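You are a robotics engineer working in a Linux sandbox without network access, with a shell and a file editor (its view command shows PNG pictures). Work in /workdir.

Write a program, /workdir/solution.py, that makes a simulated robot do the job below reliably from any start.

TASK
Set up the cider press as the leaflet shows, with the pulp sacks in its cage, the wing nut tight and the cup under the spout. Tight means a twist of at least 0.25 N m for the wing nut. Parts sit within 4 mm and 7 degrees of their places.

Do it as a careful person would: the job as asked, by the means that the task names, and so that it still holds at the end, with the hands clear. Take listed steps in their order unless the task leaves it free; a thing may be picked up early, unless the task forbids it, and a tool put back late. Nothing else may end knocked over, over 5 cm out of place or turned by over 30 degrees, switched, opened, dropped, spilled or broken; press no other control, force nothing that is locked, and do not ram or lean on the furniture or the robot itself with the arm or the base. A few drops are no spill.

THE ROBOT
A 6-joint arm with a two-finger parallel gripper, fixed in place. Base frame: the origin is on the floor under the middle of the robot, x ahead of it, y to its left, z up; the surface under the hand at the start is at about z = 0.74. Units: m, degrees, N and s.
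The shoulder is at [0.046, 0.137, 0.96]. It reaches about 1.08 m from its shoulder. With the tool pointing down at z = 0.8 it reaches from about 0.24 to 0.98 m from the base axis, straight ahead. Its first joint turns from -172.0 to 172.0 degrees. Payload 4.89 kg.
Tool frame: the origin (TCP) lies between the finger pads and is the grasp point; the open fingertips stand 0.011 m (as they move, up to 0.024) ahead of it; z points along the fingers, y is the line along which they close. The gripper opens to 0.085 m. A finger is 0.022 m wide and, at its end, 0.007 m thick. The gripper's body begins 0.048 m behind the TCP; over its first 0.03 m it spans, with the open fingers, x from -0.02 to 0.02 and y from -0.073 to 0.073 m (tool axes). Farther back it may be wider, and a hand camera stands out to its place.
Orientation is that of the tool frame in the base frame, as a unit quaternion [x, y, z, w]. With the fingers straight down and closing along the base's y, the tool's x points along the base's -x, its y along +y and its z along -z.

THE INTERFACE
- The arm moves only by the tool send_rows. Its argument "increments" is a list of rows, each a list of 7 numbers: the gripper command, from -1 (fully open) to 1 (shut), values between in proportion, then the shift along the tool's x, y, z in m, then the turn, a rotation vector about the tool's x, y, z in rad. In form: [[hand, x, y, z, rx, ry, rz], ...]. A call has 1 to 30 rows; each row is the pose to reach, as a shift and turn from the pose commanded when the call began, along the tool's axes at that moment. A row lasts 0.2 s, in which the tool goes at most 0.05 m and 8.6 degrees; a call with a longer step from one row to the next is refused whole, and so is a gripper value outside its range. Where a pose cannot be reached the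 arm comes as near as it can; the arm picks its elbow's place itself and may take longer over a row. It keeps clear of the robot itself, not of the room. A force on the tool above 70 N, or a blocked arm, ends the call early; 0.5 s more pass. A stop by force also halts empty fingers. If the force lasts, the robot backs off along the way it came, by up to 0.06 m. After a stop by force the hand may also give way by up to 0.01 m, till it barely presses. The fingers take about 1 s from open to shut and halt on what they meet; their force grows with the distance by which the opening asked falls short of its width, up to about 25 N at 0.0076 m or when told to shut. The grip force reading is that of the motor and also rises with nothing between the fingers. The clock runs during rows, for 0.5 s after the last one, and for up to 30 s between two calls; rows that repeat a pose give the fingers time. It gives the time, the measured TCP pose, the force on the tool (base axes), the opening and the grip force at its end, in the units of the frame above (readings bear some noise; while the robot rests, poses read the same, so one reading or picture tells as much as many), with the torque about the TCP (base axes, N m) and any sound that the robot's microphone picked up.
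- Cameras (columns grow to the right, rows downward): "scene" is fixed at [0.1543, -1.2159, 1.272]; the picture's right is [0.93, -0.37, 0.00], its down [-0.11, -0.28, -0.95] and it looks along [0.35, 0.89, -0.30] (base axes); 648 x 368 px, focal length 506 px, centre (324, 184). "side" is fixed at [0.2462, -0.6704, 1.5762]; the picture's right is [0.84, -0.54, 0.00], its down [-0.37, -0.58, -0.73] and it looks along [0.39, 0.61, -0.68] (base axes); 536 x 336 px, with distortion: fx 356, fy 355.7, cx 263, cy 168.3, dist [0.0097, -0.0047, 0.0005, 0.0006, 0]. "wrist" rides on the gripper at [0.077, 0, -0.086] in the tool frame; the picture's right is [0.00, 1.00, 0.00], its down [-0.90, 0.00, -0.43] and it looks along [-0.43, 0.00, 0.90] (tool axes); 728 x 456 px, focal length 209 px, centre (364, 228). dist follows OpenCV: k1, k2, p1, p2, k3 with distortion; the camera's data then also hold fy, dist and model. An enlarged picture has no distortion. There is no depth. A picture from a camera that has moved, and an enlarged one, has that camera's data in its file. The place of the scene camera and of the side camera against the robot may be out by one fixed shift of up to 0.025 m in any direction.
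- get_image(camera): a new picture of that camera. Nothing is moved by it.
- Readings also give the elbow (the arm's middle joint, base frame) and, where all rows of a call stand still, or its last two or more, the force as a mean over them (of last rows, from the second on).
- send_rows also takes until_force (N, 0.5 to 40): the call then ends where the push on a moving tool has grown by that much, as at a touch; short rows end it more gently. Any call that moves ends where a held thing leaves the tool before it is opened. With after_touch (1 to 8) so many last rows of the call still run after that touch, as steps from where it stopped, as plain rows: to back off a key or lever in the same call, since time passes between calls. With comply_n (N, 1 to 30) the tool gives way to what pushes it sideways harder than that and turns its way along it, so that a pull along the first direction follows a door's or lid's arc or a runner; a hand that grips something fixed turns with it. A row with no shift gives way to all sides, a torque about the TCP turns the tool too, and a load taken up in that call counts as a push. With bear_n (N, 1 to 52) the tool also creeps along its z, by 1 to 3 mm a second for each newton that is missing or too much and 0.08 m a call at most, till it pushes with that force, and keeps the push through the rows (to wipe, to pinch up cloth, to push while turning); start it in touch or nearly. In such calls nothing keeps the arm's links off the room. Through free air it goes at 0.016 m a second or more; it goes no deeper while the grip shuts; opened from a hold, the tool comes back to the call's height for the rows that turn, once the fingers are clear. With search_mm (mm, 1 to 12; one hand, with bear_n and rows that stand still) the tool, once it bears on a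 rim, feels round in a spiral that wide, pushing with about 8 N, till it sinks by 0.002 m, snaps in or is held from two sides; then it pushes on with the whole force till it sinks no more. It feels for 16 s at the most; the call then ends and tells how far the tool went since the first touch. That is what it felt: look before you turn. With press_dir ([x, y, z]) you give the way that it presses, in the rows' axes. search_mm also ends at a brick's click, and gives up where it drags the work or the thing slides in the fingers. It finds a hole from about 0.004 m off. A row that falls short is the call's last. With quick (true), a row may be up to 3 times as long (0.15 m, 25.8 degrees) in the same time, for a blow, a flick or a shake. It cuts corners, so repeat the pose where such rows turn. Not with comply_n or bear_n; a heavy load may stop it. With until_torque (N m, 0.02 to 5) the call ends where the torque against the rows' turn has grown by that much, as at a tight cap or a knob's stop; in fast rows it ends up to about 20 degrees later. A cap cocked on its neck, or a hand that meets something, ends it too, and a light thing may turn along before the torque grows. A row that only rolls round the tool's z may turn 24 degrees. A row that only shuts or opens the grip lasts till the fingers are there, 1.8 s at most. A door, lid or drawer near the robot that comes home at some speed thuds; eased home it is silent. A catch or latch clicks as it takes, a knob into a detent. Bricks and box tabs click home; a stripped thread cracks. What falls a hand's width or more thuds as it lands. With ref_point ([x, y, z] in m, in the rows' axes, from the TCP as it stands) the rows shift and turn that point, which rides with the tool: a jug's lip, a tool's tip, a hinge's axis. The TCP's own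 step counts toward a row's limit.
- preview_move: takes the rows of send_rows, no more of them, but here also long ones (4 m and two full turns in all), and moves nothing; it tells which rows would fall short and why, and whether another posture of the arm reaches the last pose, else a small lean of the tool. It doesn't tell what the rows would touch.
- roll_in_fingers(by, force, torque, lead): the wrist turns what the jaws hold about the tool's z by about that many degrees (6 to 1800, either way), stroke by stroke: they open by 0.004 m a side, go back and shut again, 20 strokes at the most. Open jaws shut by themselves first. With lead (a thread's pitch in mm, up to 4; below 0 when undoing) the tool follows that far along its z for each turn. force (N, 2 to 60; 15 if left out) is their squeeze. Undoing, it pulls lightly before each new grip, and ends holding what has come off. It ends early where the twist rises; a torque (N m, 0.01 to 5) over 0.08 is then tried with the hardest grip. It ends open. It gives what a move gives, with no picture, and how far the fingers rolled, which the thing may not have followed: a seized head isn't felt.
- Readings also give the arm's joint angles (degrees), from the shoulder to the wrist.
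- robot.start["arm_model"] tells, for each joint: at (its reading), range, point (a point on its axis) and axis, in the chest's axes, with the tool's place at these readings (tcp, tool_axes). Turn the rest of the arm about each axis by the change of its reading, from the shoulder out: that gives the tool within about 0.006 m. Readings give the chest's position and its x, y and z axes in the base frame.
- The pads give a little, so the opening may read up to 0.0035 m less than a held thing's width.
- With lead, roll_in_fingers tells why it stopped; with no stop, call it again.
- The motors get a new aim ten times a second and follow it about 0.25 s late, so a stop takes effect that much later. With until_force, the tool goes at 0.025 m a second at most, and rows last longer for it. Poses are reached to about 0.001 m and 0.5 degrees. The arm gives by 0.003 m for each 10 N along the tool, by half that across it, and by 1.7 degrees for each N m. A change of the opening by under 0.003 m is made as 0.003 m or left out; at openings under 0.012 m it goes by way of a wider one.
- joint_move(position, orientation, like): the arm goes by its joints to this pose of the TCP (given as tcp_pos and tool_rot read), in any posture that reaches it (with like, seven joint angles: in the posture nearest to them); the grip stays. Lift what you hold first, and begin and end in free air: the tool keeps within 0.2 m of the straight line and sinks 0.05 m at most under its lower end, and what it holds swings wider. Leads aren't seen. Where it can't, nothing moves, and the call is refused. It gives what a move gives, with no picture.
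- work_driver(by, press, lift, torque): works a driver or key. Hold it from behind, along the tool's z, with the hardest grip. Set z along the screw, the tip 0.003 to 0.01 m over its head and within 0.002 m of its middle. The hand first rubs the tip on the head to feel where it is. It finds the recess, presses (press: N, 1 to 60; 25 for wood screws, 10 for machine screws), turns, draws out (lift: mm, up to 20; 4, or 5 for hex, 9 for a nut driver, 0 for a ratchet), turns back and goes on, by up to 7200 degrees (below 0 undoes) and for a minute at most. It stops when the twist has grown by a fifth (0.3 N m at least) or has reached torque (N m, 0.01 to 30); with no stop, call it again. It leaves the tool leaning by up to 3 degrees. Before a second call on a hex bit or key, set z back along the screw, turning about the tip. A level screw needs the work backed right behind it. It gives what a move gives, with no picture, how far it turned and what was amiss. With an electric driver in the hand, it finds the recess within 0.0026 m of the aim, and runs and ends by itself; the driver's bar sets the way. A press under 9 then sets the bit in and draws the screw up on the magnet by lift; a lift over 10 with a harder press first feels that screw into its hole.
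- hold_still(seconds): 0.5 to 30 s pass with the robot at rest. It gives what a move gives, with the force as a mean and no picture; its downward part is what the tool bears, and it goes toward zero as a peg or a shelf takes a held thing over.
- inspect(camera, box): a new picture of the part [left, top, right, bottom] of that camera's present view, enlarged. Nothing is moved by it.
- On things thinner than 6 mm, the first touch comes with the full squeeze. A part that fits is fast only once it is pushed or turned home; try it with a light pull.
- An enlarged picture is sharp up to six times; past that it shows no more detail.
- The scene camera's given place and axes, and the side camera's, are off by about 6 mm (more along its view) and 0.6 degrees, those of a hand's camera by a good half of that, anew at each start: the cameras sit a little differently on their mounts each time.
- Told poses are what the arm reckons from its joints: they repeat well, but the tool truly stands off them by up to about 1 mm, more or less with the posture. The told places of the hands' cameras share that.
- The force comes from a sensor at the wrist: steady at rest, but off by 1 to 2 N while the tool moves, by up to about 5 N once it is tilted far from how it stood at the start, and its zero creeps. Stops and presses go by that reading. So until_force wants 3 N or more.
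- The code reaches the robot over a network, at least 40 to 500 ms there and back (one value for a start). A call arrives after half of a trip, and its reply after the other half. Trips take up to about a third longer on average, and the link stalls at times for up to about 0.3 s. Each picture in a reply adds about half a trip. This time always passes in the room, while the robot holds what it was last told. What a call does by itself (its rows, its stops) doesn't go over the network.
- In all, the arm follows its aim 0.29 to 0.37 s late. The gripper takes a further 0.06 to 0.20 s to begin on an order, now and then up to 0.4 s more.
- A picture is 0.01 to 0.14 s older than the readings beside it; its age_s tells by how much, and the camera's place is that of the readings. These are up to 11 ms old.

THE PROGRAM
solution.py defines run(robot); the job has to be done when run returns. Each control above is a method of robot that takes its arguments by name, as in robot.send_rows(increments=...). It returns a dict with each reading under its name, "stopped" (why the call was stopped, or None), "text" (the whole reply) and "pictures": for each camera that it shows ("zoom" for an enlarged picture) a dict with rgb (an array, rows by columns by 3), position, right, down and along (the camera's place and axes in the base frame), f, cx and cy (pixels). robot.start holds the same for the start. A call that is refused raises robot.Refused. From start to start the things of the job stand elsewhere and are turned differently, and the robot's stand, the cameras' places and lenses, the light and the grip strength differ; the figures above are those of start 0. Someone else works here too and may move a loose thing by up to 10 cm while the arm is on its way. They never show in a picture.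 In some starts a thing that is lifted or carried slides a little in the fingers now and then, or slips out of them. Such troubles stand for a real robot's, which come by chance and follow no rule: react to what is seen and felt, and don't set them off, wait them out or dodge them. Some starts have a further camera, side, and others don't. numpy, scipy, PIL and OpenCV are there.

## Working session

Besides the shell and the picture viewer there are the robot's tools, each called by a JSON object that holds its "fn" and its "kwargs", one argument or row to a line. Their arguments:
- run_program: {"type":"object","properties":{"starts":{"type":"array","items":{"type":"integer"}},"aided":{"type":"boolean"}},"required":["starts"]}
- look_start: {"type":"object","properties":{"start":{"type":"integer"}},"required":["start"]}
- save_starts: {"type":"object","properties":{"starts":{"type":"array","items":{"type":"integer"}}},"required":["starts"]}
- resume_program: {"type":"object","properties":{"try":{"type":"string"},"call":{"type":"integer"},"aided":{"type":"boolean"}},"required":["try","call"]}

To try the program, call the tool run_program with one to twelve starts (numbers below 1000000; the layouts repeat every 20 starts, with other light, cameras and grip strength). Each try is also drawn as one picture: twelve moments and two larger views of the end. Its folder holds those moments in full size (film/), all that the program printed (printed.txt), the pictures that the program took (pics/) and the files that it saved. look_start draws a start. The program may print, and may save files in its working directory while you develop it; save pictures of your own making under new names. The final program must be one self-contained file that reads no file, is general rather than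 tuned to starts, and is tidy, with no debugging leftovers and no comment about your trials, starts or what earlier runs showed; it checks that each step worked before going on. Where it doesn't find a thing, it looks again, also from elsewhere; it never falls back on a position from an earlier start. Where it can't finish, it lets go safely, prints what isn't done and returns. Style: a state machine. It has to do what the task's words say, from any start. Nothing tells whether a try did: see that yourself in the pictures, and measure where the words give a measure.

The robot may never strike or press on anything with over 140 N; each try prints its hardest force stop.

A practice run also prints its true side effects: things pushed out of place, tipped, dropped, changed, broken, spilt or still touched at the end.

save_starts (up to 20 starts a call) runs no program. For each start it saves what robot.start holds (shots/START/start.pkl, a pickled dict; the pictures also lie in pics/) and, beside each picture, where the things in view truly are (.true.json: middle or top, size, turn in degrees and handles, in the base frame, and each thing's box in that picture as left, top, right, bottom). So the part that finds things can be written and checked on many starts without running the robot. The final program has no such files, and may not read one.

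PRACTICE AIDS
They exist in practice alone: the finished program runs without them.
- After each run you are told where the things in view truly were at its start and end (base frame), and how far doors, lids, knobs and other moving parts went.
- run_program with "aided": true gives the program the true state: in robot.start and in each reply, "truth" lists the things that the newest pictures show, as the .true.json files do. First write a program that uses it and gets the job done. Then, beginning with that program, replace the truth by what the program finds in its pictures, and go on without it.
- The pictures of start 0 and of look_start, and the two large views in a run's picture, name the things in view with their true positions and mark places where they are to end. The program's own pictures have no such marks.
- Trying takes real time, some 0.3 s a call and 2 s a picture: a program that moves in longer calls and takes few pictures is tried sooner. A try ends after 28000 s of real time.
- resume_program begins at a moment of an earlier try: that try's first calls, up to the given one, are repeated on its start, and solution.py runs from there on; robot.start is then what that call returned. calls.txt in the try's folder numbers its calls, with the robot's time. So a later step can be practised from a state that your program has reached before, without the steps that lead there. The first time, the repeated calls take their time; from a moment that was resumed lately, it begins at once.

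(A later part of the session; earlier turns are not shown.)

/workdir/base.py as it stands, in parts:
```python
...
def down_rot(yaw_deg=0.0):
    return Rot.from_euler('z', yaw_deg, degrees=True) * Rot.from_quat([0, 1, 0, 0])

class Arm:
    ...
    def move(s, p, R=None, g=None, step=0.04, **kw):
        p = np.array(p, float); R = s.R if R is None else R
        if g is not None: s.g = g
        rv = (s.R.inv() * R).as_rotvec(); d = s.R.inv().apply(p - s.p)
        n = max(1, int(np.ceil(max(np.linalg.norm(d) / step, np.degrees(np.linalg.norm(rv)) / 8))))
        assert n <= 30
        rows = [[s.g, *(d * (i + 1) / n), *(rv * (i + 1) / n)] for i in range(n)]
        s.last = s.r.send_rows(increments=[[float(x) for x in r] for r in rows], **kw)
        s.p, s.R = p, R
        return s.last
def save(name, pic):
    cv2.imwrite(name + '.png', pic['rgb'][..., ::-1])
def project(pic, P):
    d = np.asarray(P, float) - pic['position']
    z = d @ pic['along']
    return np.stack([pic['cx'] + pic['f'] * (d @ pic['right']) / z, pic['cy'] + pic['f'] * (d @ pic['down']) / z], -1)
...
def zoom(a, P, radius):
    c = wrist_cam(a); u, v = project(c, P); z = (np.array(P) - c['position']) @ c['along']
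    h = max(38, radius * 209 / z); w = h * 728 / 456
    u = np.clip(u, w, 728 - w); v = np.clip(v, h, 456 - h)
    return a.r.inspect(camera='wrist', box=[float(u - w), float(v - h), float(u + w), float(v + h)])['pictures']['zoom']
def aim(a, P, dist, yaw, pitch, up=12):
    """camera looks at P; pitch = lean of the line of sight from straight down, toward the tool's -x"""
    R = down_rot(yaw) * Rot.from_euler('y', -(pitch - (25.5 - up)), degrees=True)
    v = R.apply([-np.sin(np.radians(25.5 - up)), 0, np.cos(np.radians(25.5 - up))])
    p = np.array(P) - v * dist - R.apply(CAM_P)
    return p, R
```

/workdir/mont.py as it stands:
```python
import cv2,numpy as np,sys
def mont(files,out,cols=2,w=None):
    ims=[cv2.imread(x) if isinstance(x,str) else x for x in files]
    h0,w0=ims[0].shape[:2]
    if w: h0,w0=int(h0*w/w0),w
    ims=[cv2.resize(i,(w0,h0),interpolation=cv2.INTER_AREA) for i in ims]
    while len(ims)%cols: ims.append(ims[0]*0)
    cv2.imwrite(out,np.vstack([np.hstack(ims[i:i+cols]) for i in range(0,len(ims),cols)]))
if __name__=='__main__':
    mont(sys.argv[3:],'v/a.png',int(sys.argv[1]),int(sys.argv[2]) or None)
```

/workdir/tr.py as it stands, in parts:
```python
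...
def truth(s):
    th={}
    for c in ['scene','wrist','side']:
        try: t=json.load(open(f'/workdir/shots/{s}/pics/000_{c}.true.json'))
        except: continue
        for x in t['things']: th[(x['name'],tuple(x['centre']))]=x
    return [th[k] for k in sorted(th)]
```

View /workdir/v/scene1.png

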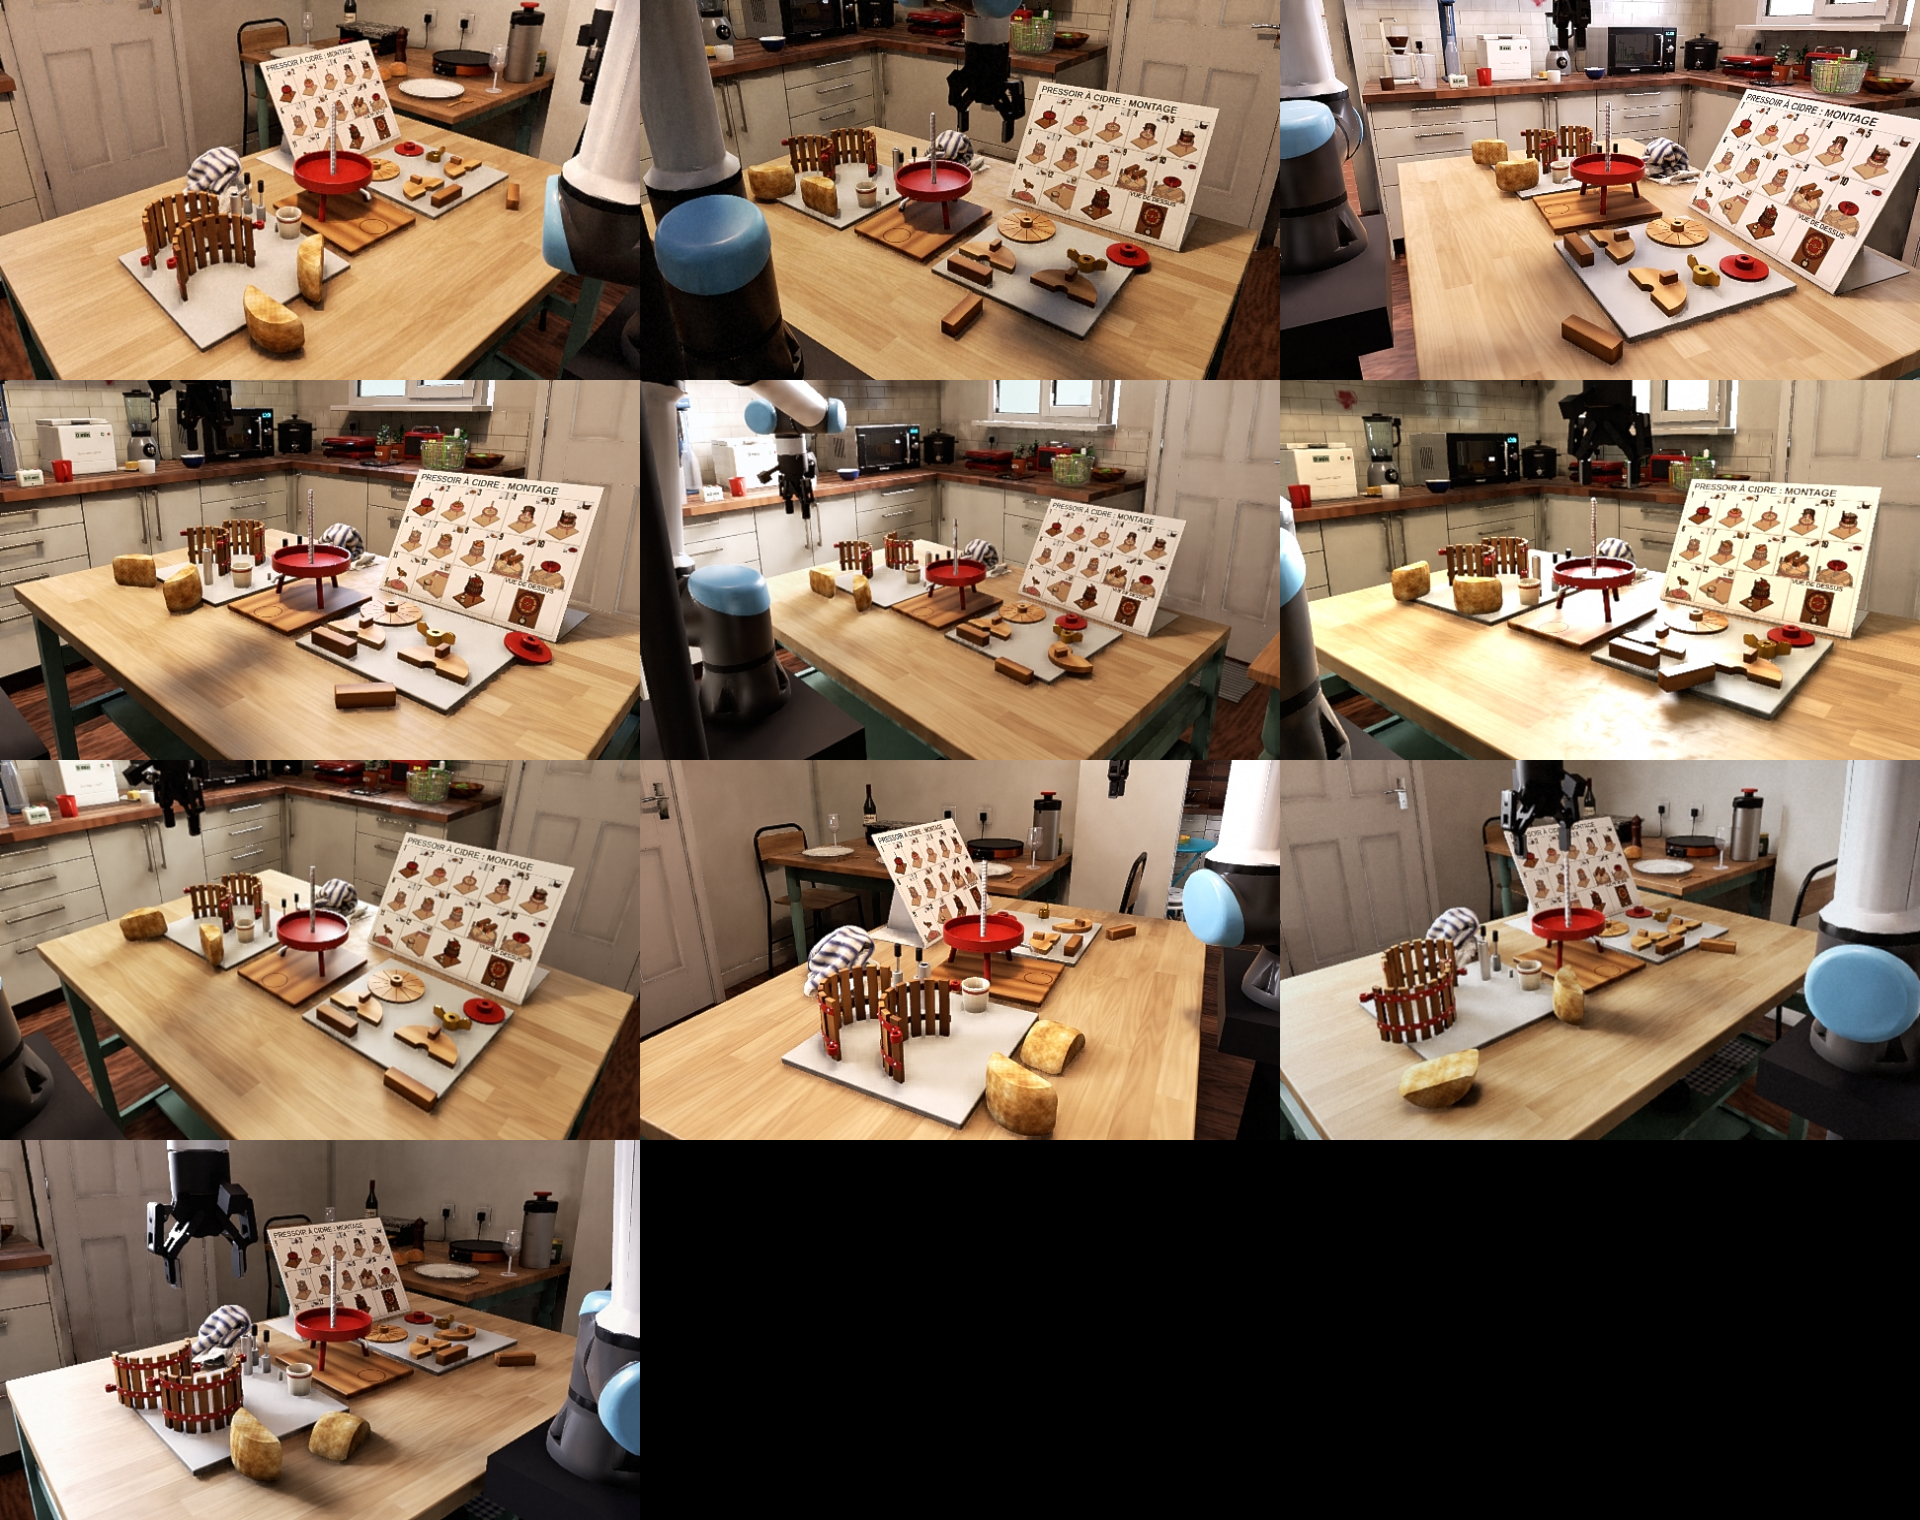

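```bash
cd /workdir
python3 - <<'EOF'
import re
s=open('base.py').read()
s=s.replace("        if g is not None: s.g = g\n","        if g is not None: s.g = g\n        s.p = np.array(s.last['tcp_pos']); s.R = Rot.from_quat(s.last['tool_rot'])\n")
open('base.py','w').write(s)
EOF
cat base.py > solution.py; cat >> solution.py <<'EOF'
import pickle
def run(robot):
    a = Arm(robot)
    sc=robot.start['pictures']['scene']
    def keep(name,pic):
        save(name,pic); pic=dict(pic); pic['tcp']=a.last['tcp_pos']; pic['rot']=a.last['tool_rot']; pic['gap']=a.last['finger_gap']; pic['q']=a.last['joint angles']; pickle.dump(pic,open(name+'.pkl','wb'))
    P=np.array([0.62,-0.05,1.12])
    v=P+[0,0,0.06]-sc['position']; yaw=np.degrees(np.arctan2(v[1],v[0])); pitch=np.degrees(np.arctan2(-v[2],np.hypot(*v[:2])))
    base=Rot.from_euler('z',yaw,degrees=True)*Rot.from_euler('y',pitch,degrees=True)
    a.move([0.5,0.2,1.12])
    for name,yw,g in [('side',-90,-1),('front',0,-1),('front_half',0,0),('front_shut',0,1),('side_shut',-90,1)]:
        R=base*down_rot(yw); a.move(P,R,g); a.move(P,R); robot.hold_still(seconds=1); a.move(P,R)
        u,w=project(sc,P-R.apply([0,0,0.07]))
        keep('g_'+name,robot.inspect(camera='scene',box=[u-115,max(0,w-65),u+115,max(0,w-65)+130])['pictures']['zoom'])
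        keep('w_'+name,robot.get_image(camera='wrist')['pictures']['wrist'])
    a.move([0.55,0.1,1.15],down_rot(0),-1)
    def look(name,P,dist,yaw,pitch,rad,safe=1.08):
        p,R=aim(a,P,dist,yaw,pitch)
        if a.p[2]<safe: a.move([*a.p[:2],safe])
        a.move([*p[:2],max(safe,p[2])],R); a.move(p,R); a.last=robot.hold_still(seconds=0.5)
        pic=zoom(a,P,rad); keep(name,pic); print(name,p.round(3),a.last['stopped'],a.last['tcp_pos'],pic['f'])
    S=[0.63,0.145,0.85]
    for i,(yw,pt) in enumerate([(0,10),(0,45),(90,10),(90,45),(170,10),(90,25),(-90,10),(-90,45),(0,65)]):
        look(f'st{i}',S,0.38,yw,pt,0.15)
    look('tip0',[0.63,0.145,0.98],0.2,0,60,0.03)
    look('spout',[0.53,0.145,0.79],0.3,0,65,0.05)
    for i,(yw,pt,d) in enumerate([(0,5,.28),(0,45,.28),(90,35,.28),(-90,35,.28)]):
        look(f'hi{i}',[0.602,0.49,0.81],d,yw,pt,0.11)
    for i,(yw,pt,d) in enumerate([(0,5,.25),(0,50,.25),(90,45,.25),(-90,35,.28)]):
        look(f'sack{i}',[0.477,0.321,0.79],d,yw,pt,0.07)
    for i,(yw,pt,d) in enumerate([(0,15,.3),(90,35,.33),(-60,45,.3)]):
        look(f'pins{i}',[0.68,0.33,0.79],d,yw,pt,0.09)
    for i,(yw,pt,d) in enumerate([(0,10,.3),(0,45,.3),(-90,40,.3)]):
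        look(f'nut{i}',[0.65,-0.25,0.76],d,yw,pt,0.11)
        look(f'disc{i}',[0.62,-0.06,0.76],d+.03,yw,pt,0.13)
EOF
```

```text
(no output)
```

{"fn": "run_program", "kwargs": {
  "starts": [3]
}}

```text
start 3: the program ran to its end; ended at 257 s after 163 calls; force stops 0; side effects: none; picture: runs/005_start3/film.png
truly, at the start (base frame, m): cider press stand middle [0.6, 0.145, 0.863], turned -90.0 degrees; drain disc middle [0.705, -0.06, 0.764], turned -90.0 degrees; spindle sleeve middle [0.677, 0.451, 0.794], turned 23.0 degrees; low eyed cage half middle [0.763, 0.541, 0.8], turned 178.0 degrees; high eyed cage half middle [0.602, 0.49, 0.802], turned -90.0 degrees; cage pin middle [0.75, 0.308, 0.798], turned -90.0 degrees; apple pulp sack middle [0.47, 0.554, 0.787], turned 57.0 degrees; half moon plank middle [0.564, -0.062, 0.767], turned -90.0 degrees; pressing block middle [0.484, -0.062, 0.765], turned 0.0 degrees; cage pin middle [0.7, 0.308, 0.798], turned -90.0 degrees; apple pulp sack middle [0.477, 0.321, 0.787], turned -80.0 degrees; half moon plank middle [0.552, -0.27, 0.767], turned 69.0 degrees; pressing block middle [0.424, -0.134, 0.753], turned 18.0 degrees; thrust plate middle [0.73, -0.23, 0.763], turned -90.0 degrees; cider cup middle [0.575, 0.31, 0.776], turned -90.0 degrees; wing nut middle [0.638, -0.274, 0.768], turned -85.0 degrees
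truly, at the end (base frame, m): cider press stand middle [0.6, 0.145, 0.863], turned -90.0 degrees; drain disc middle [0.705, -0.06, 0.764], turned -90.0 degrees; spindle sleeve middle [0.677, 0.451, 0.794], turned 23.0 degrees; low eyed cage half middle [0.763, 0.541, 0.8], turned 178.0 degrees; high eyed cage half middle [0.602, 0.49, 0.802], turned -90.0 degrees; cage pin middle [0.75, 0.308, 0.798], turned -90.0 degrees; apple pulp sack middle [0.47, 0.554, 0.787], turned 57.0 degrees; half moon plank middle [0.564, -0.062, 0.767], turned -90.0 degrees; pressing block middle [0.484, -0.062, 0.765], turned 0.0 degrees; cage pin middle [0.7, 0.308, 0.798], turned -90.0 degrees; apple pulp sack middle [0.477, 0.321, 0.787], turned -80.0 degrees; half moon plank middle [0.552, -0.27, 0.767], turned 69.0 degrees; pressing block middle [0.424, -0.134, 0.753], turned 18.0 degrees; thrust plate middle [0.73, -0.23, 0.763], turned -90.0 degrees; cider cup middle [0.575, 0.31, 0.776], turned -90.0 degrees; wing nut middle [0.638, -0.274, 0.768], turned -85.0 degrees
st0 [0.636 0.145 1.134] None [0.6353, 0.1452, 1.1335] 564.9
st1 [0.472 0.145 1.086] None [0.4718, 0.1446, 1.0855] 564.7
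st2 [0.63  0.151 1.134] None [0.6298, 0.1505, 1.1336] 564.7
st3 [ 0.63  -0.013  1.086] None [0.6307, -0.0121, 1.0854] 564.7
st4 [0.624 0.146 1.134] None [0.6252, 0.1455, 1.134] 565.9
st5 [0.63  0.077 1.125] None [0.6301, 0.0771, 1.1255] 564.7
st6 [0.63  0.139 1.134] None [0.6302, 0.1395, 1.1343] 566.7
st7 [0.63  0.303 1.086] None [0.6305, 0.3029, 1.0855] 565.3
st8 [0.401 0.145 1.017] None [0.4005, 0.1456, 1.0172] 566.5
tip0 [0.572 0.145 1.077] None [0.5727, 0.1447, 1.0761] 1254.2
spout [0.373 0.145 0.924] None [0.3727, 0.1448, 1.0226] 1253.5
hi0 [0.641 0.49  0.992] None [0.6412, 0.4895, 0.9932] 568.9
hi1 [0.515 0.49  0.975] None [0.5137, 0.4897, 0.9756] 570.1
hi2 [0.602 0.433 0.988] None [0.6015, 0.4324, 0.9884] 569.7
hi3 [0.602 0.547 0.988] None [0.6011, 0.5468, 0.9876] 567.7
sack0 [0.519 0.321 0.943] None [0.5188, 0.3207, 0.9424] 796.7
sack1 [0.399 0.321 0.927] None [0.3978, 0.3208, 0.9274] 798.8
sack2 [0.477 0.255 0.934] None [0.477, 0.2543, 0.933] 797.6
sack3 [0.477 0.378 0.968] None [0.4772, 0.3787, 0.9677] 892.5
pins0 [0.682 0.33  0.996] None [0.6813, 0.3305, 0.9964] 745.2
pins1 [0.68  0.244 1.009] None [0.6799, 0.2446, 1.0085] 816.8
pins2 [0.629 0.418 0.969] None [0.6289, 0.4182, 0.9684] 743.5
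nut0 [ 0.67  -0.25   0.965] None [0.6699, -0.2501, 0.9661] 609.8
disc0 [ 0.634 -0.06   0.994] None [0.6344, -0.0596, 0.9951] 567.2
nut1 [ 0.548 -0.25   0.939] None [0.549, -0.2502, 0.9391] 606.4
disc1 [ 0.497 -0.06   0.96 ] None [0.497, -0.0598, 0.9606] 566.3
nut2 [ 0.65  -0.164  0.947] None [0.6499, -0.1646, 0.9469] 606.3
disc2 [0.62  0.045 0.97 ] None [0.6205, 0.0445, 0.9703] 566.3
```

```bash
cd /workdir; cat > g.py <<'EOF'
import pickle,cv2,numpy as np
from base import *
from mont import mont
out=[]
for n in ['side','front','front_shut','side_shut']:
    p=pickle.load(open(f'runs/005_start3/g_{n}.pkl','rb')); im=p['rgb'][...,::-1].copy()
    im=np.clip((im/255.)**0.55*255,0,255).astype(np.uint8)
    im=cv2.resize(im,None,fx=2,fy=2)
    R=Rot.from_quat(p['rot']); T=np.array(p['tcp'])
    ax=0 if 'side' in n else 1
    def pt(a,z):
        v=np.zeros(3); v[ax]=a; v[2]=z
        return tuple(int(x) for x in (project(p,T+R.apply(v))*2))
    for a in range(-120,121,20):
        cv2.line(im,pt(a/1e3,-.2),pt(a/1e3,.04),(0,255,0) if a else (0,0,255),1); cv2.putText(im,str(a),pt(a/1e3,0.04),0,.45,(0,255,255),1)
    for z in range(-200,41,20):
        cv2.line(im,pt(-.12,z/1e3),pt(.12,z/1e3),(0,255,0) if z else (0,0,255),1); cv2.putText(im,str(z),pt(.12,z/1e3),0,.45,(0,255,255),1)
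    out.append(im[:,250:1050])
mont(out,'v/a.png')
EOF
python3 g.py
```

```text
(no output)
```

View /workdir/v/a.png

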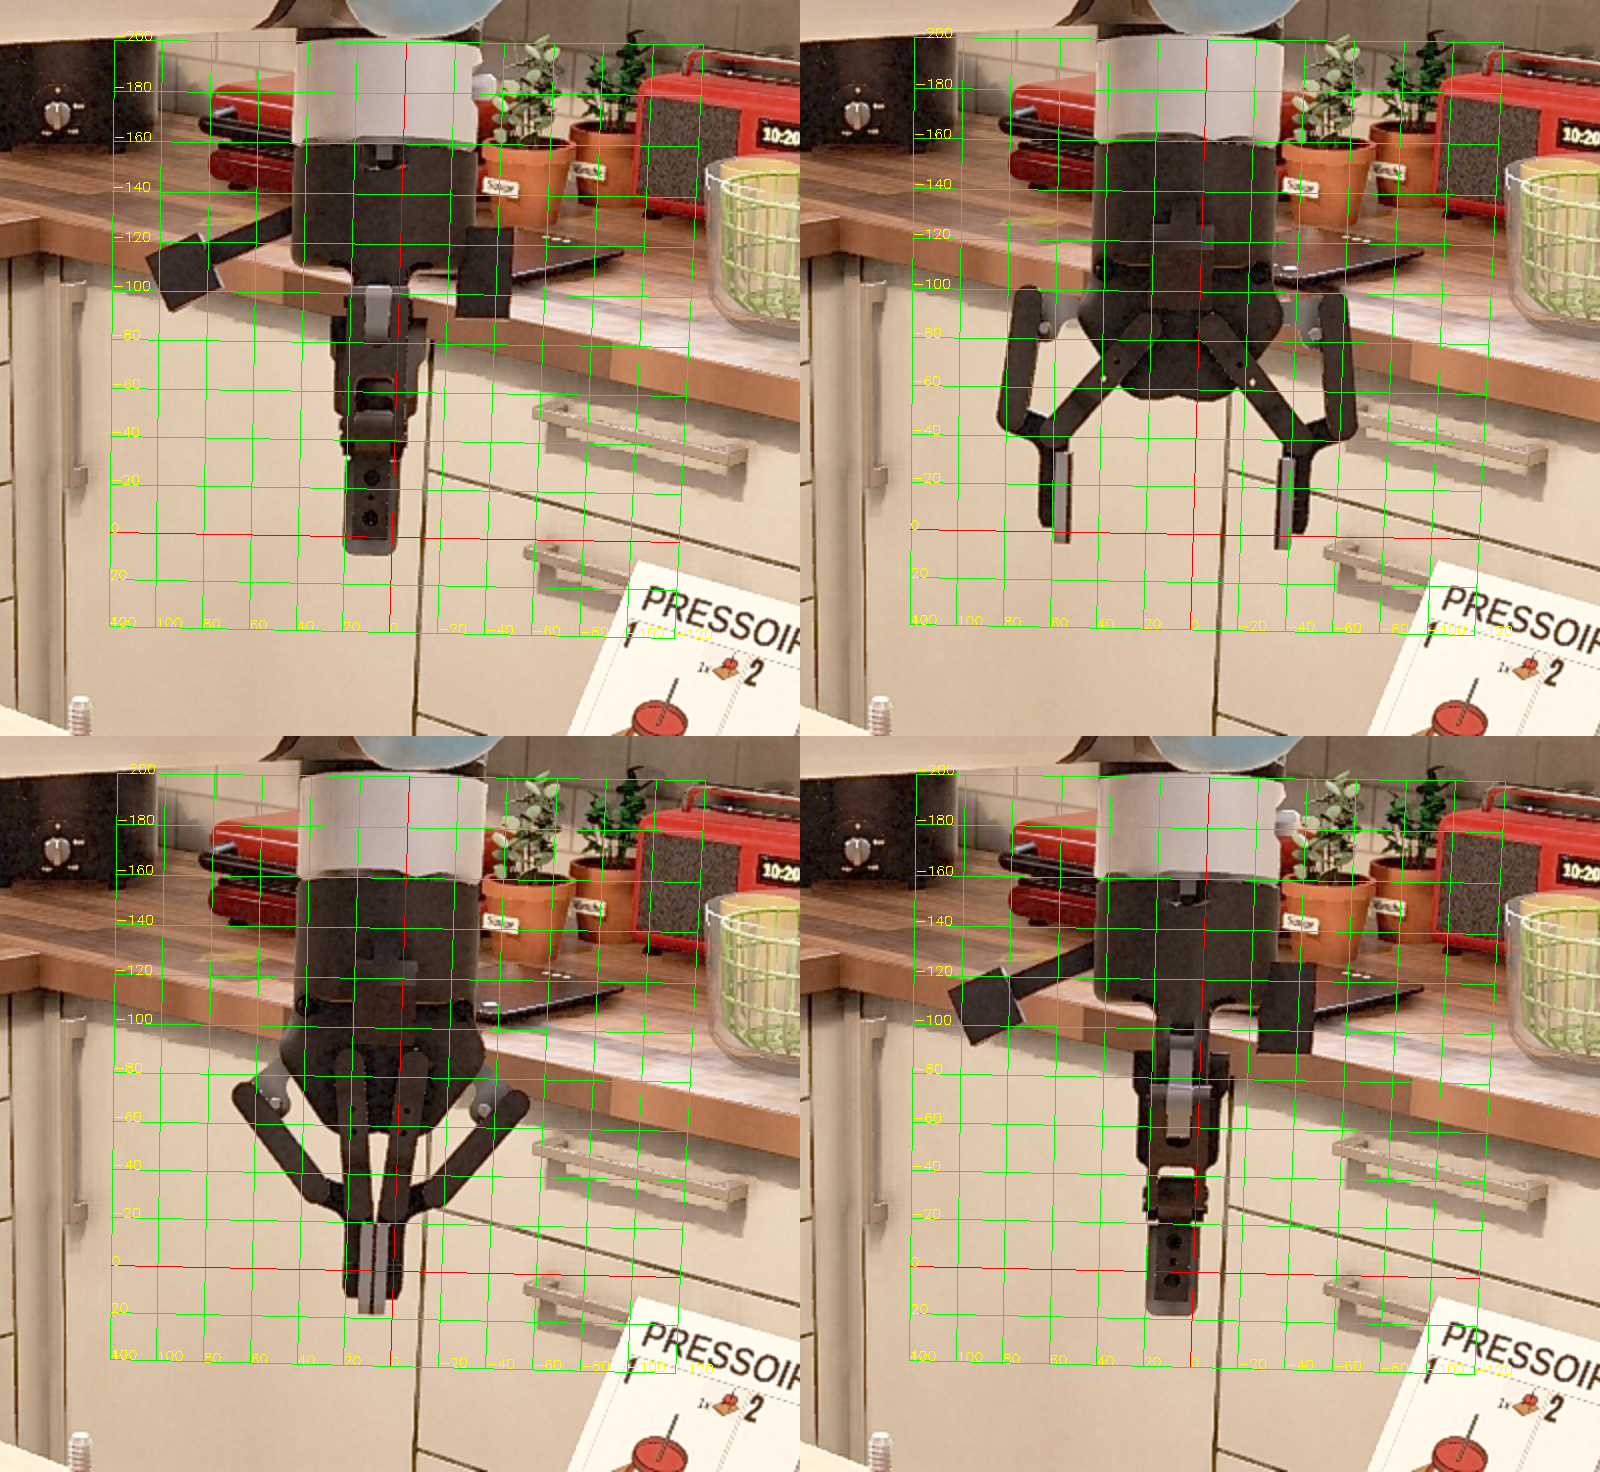

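```bash
cd /workdir
cd runs/005_start3; python3 ../../mont.py 2 0 st0.png st3.png st8.png tip0.png hi0.png hi2.png; cp v/a.png ../../v/a.png 2>/dev/null; cd ../..; python3 mont.py 2 0 runs/005_start3/{st0,st3,st8,tip0,hi0,hi2}.png
```

```text
(no output)
```

View /workdir/v/a.png

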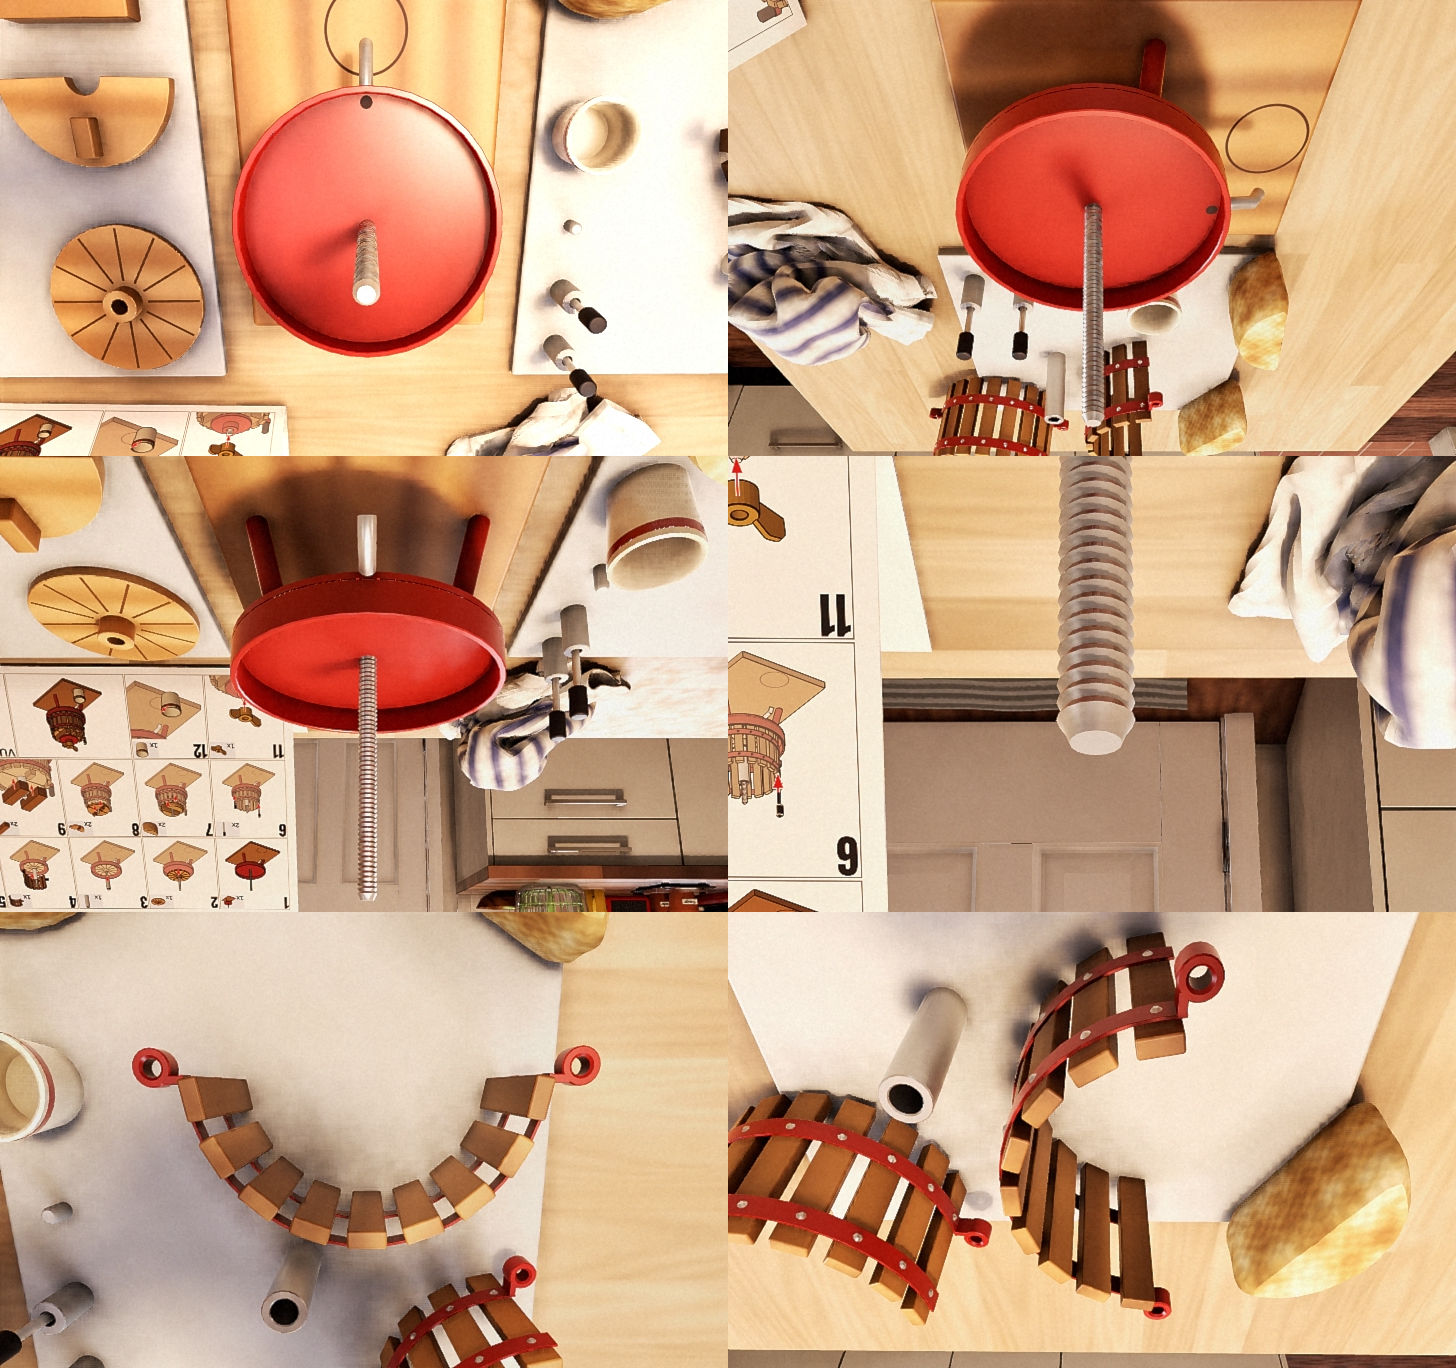

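```bash
cd /workdir; mkdir -p src; cat > tri.py <<'EOF'
import pickle,numpy as np
def L(n,run='005_start3'): return pickle.load(open(f'/workdir/runs/{run}/{n}.pkl','rb'))
def ray(p,u,v):
    d=p['along']+p['right']*(u-p['cx'])/p['f']+p['down']*(v-p['cy'])/p['f']; return p['position'],d/np.linalg.norm(d)
def tri(*obs,run='005_start3'):
    A=np.zeros((3,3));b=np.zeros(3)
    for n,u,v in obs:
        o,d=ray(L(n,run),u,v); M=np.eye(3)-np.outer(d,d); A+=M;b+=M@o
    return np.linalg.solve(A,b)
def onz(n,u,v,z,run='005_start3'):
    o,d=ray(L(n,run),u,v); return o+d*(z-o[2])/d[2]
def onx(n,u,v,x,run='005_start3'):
    o,d=ray(L(n,run),u,v); return o+d*(x-o[0])/d[0]
if __name__=='__main__':
    O=np.array([.63,.145,.74]); f=lambda p:((p-O)*1000).round(1)
    print('dot',f(tri(('st0',366,102),('st3',483,210))))
    print('base',f(tri(('st3',365,208),('st8',368,204),('st0',366,228))))
    print('top',f(tri(('st3',365,423),('st8',368,441),('st0',366,295))))
    print('spout',f(tri(('st0',366,42),('st3',528,191),('st8',366,62))))
    print('spout bend',f(onx('st8',366,100,.515)))
    print('ring',f(tri(('st0',366,30),('st3',539,138))), f(onz('st0',408,30,.752)))
    print('rim',f(tri(('st0',367,87),('st8',368,157))),f(tri(('st0',367,356),('st8',368,276))))
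    print('basin bottom',f(onx('st8',368,117,.541)))
    print('leg',f(onz('st8',257,66,.752)),f(onz('st8',479,66,.752)),f(onz('st3',426,46,.752)))
    print('board',f(onz('st3',205,2,.752)),f(onz('st3',632,0,.752)),f(onz('st0',256,323,.752)))
    O=np.array([.602,.49,.752])
    print('eye',f(tri(('hi0',152,156),('hi2',472,63))),f(tri(('hi0',579,154),('hi2',430,397))))
    print('slat',f(onz('hi0',348,320,.852)),f(onz('hi0',386,320,.852)),f(onz('hi0',386,337,.852)),f(onz('hi0',178,166,.852)),f(onz('hi0',196,166,.852)))
    print('peg',f(tri(('hi0',50,305),('st0',574,228))))
EOF
python3 tri.py; python3 -c "
import pickle,numpy as np
from base import *
for s in range(0,20,4):
    d=pickle.load(open(f'shots/{s}/start.pkl','rb')); p=d['pictures']['wrist']; R=Rot.from_quat(d['tool_rot']).inv()
    print(R.apply(p['position']-d['tcp_pos']).round(4),R.apply(p['along']).round(3),R.apply(p['right']).round(3),p['f'],p['cx'],p['cy'], d['arm_model']['point'][1], d['arm_model']['range'])
"
```

```text
dot [-79.5   1.   93.1]
base [ 0.3  1.1 91. ]
top [  1.4   1.4 249.2]
spout [-113.8    0.8   75.7]
spout bend [-115.     0.6   98.3]
ring [-130.5    1.3   16.1] [-128.4   33.    12. ]
rim [-85.6   1.9 109.7] [ 90.7   1.5 108.4]
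basin bottom [-89.    1.6  88.8]
leg [-33.9 -69.6  12. ] [-33.6  73.   12. ] [-42.1 -66.9  12. ]
board [ 96.  -94.6  12. ] [-166.4  -94.9   12. ] [ 98.5 -97.1  12. ]
eye [-34.8 -88.   90.5] [-35.2  87.2  92.4]
slat [ 34.4  -7.7 100. ] [ 34.5   8.6 100. ] [ 42.1   8.7 100. ] [-29.  -74.4 100. ] [-29.  -67.2 100. ]
peg [  42.9 -178.7   20.8]
[ 0.0772  0.0003 -0.0866] [-0.43   0.002  0.903] [-0.001  1.    -0.002] 209.0 364.0 228.0 [0.0456, 0.1372, 0.0] [[-170.0, 170.0], [-95.0, 112.0], [0.0, 0.0], [2.0, 164.0], [-66.0, 273.0], [-170.0, 170.0], [-175.0, 175.0]]
[ 0.0769  0.0004 -0.0866] [-0.43  -0.002  0.903] [-0.002  1.     0.001] 209.0 364.0 228.0 [0.0036, 0.1259, 0.0] [[-170.0, 170.0], [-95.0, 112.0], [0.0, 0.0], [2.0, 164.0], [-66.0, 273.0], [-170.0, 170.0], [-175.0, 175.0]]
[ 0.0769  0.0003 -0.0863] [-0.43  -0.001  0.903] [-0.001  1.     0.   ] 209.0 364.0 228.0 [0.0781, 0.1368, 0.0] [[-170.0, 170.0], [-95.0, 112.0], [0.0, 0.0], [2.0, 164.0], [-66.0, 273.0], [-170.0, 170.0], [-175.0, 175.0]]
[ 0.0768 -0.0004 -0.0865] [-0.428  0.001  0.904] [ 0.     1.    -0.001] 209.0 364.0 228.0 [0.0813, 0.1363, 0.0] [[-170.0, 170.0], [-95.0, 112.0], [0.0, 0.0], [2.0, 164.0], [-66.0, 273.0], [-170.0, 170.0], [-175.0, 175.0]]
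[ 0.0769  0.0003 -0.0864] [-0.432  0.     0.902] [-0.     1.    -0.001] 209.0 364.0 228.0 [0.0566, 0.138, 0.0] [[-170.0, 170.0], [-95.0, 112.0], [0.0, 0.0], [2.0, 164.0], [-66.0, 273.0], [-170.0, 170.0], [-175.0, 175.0]]
```

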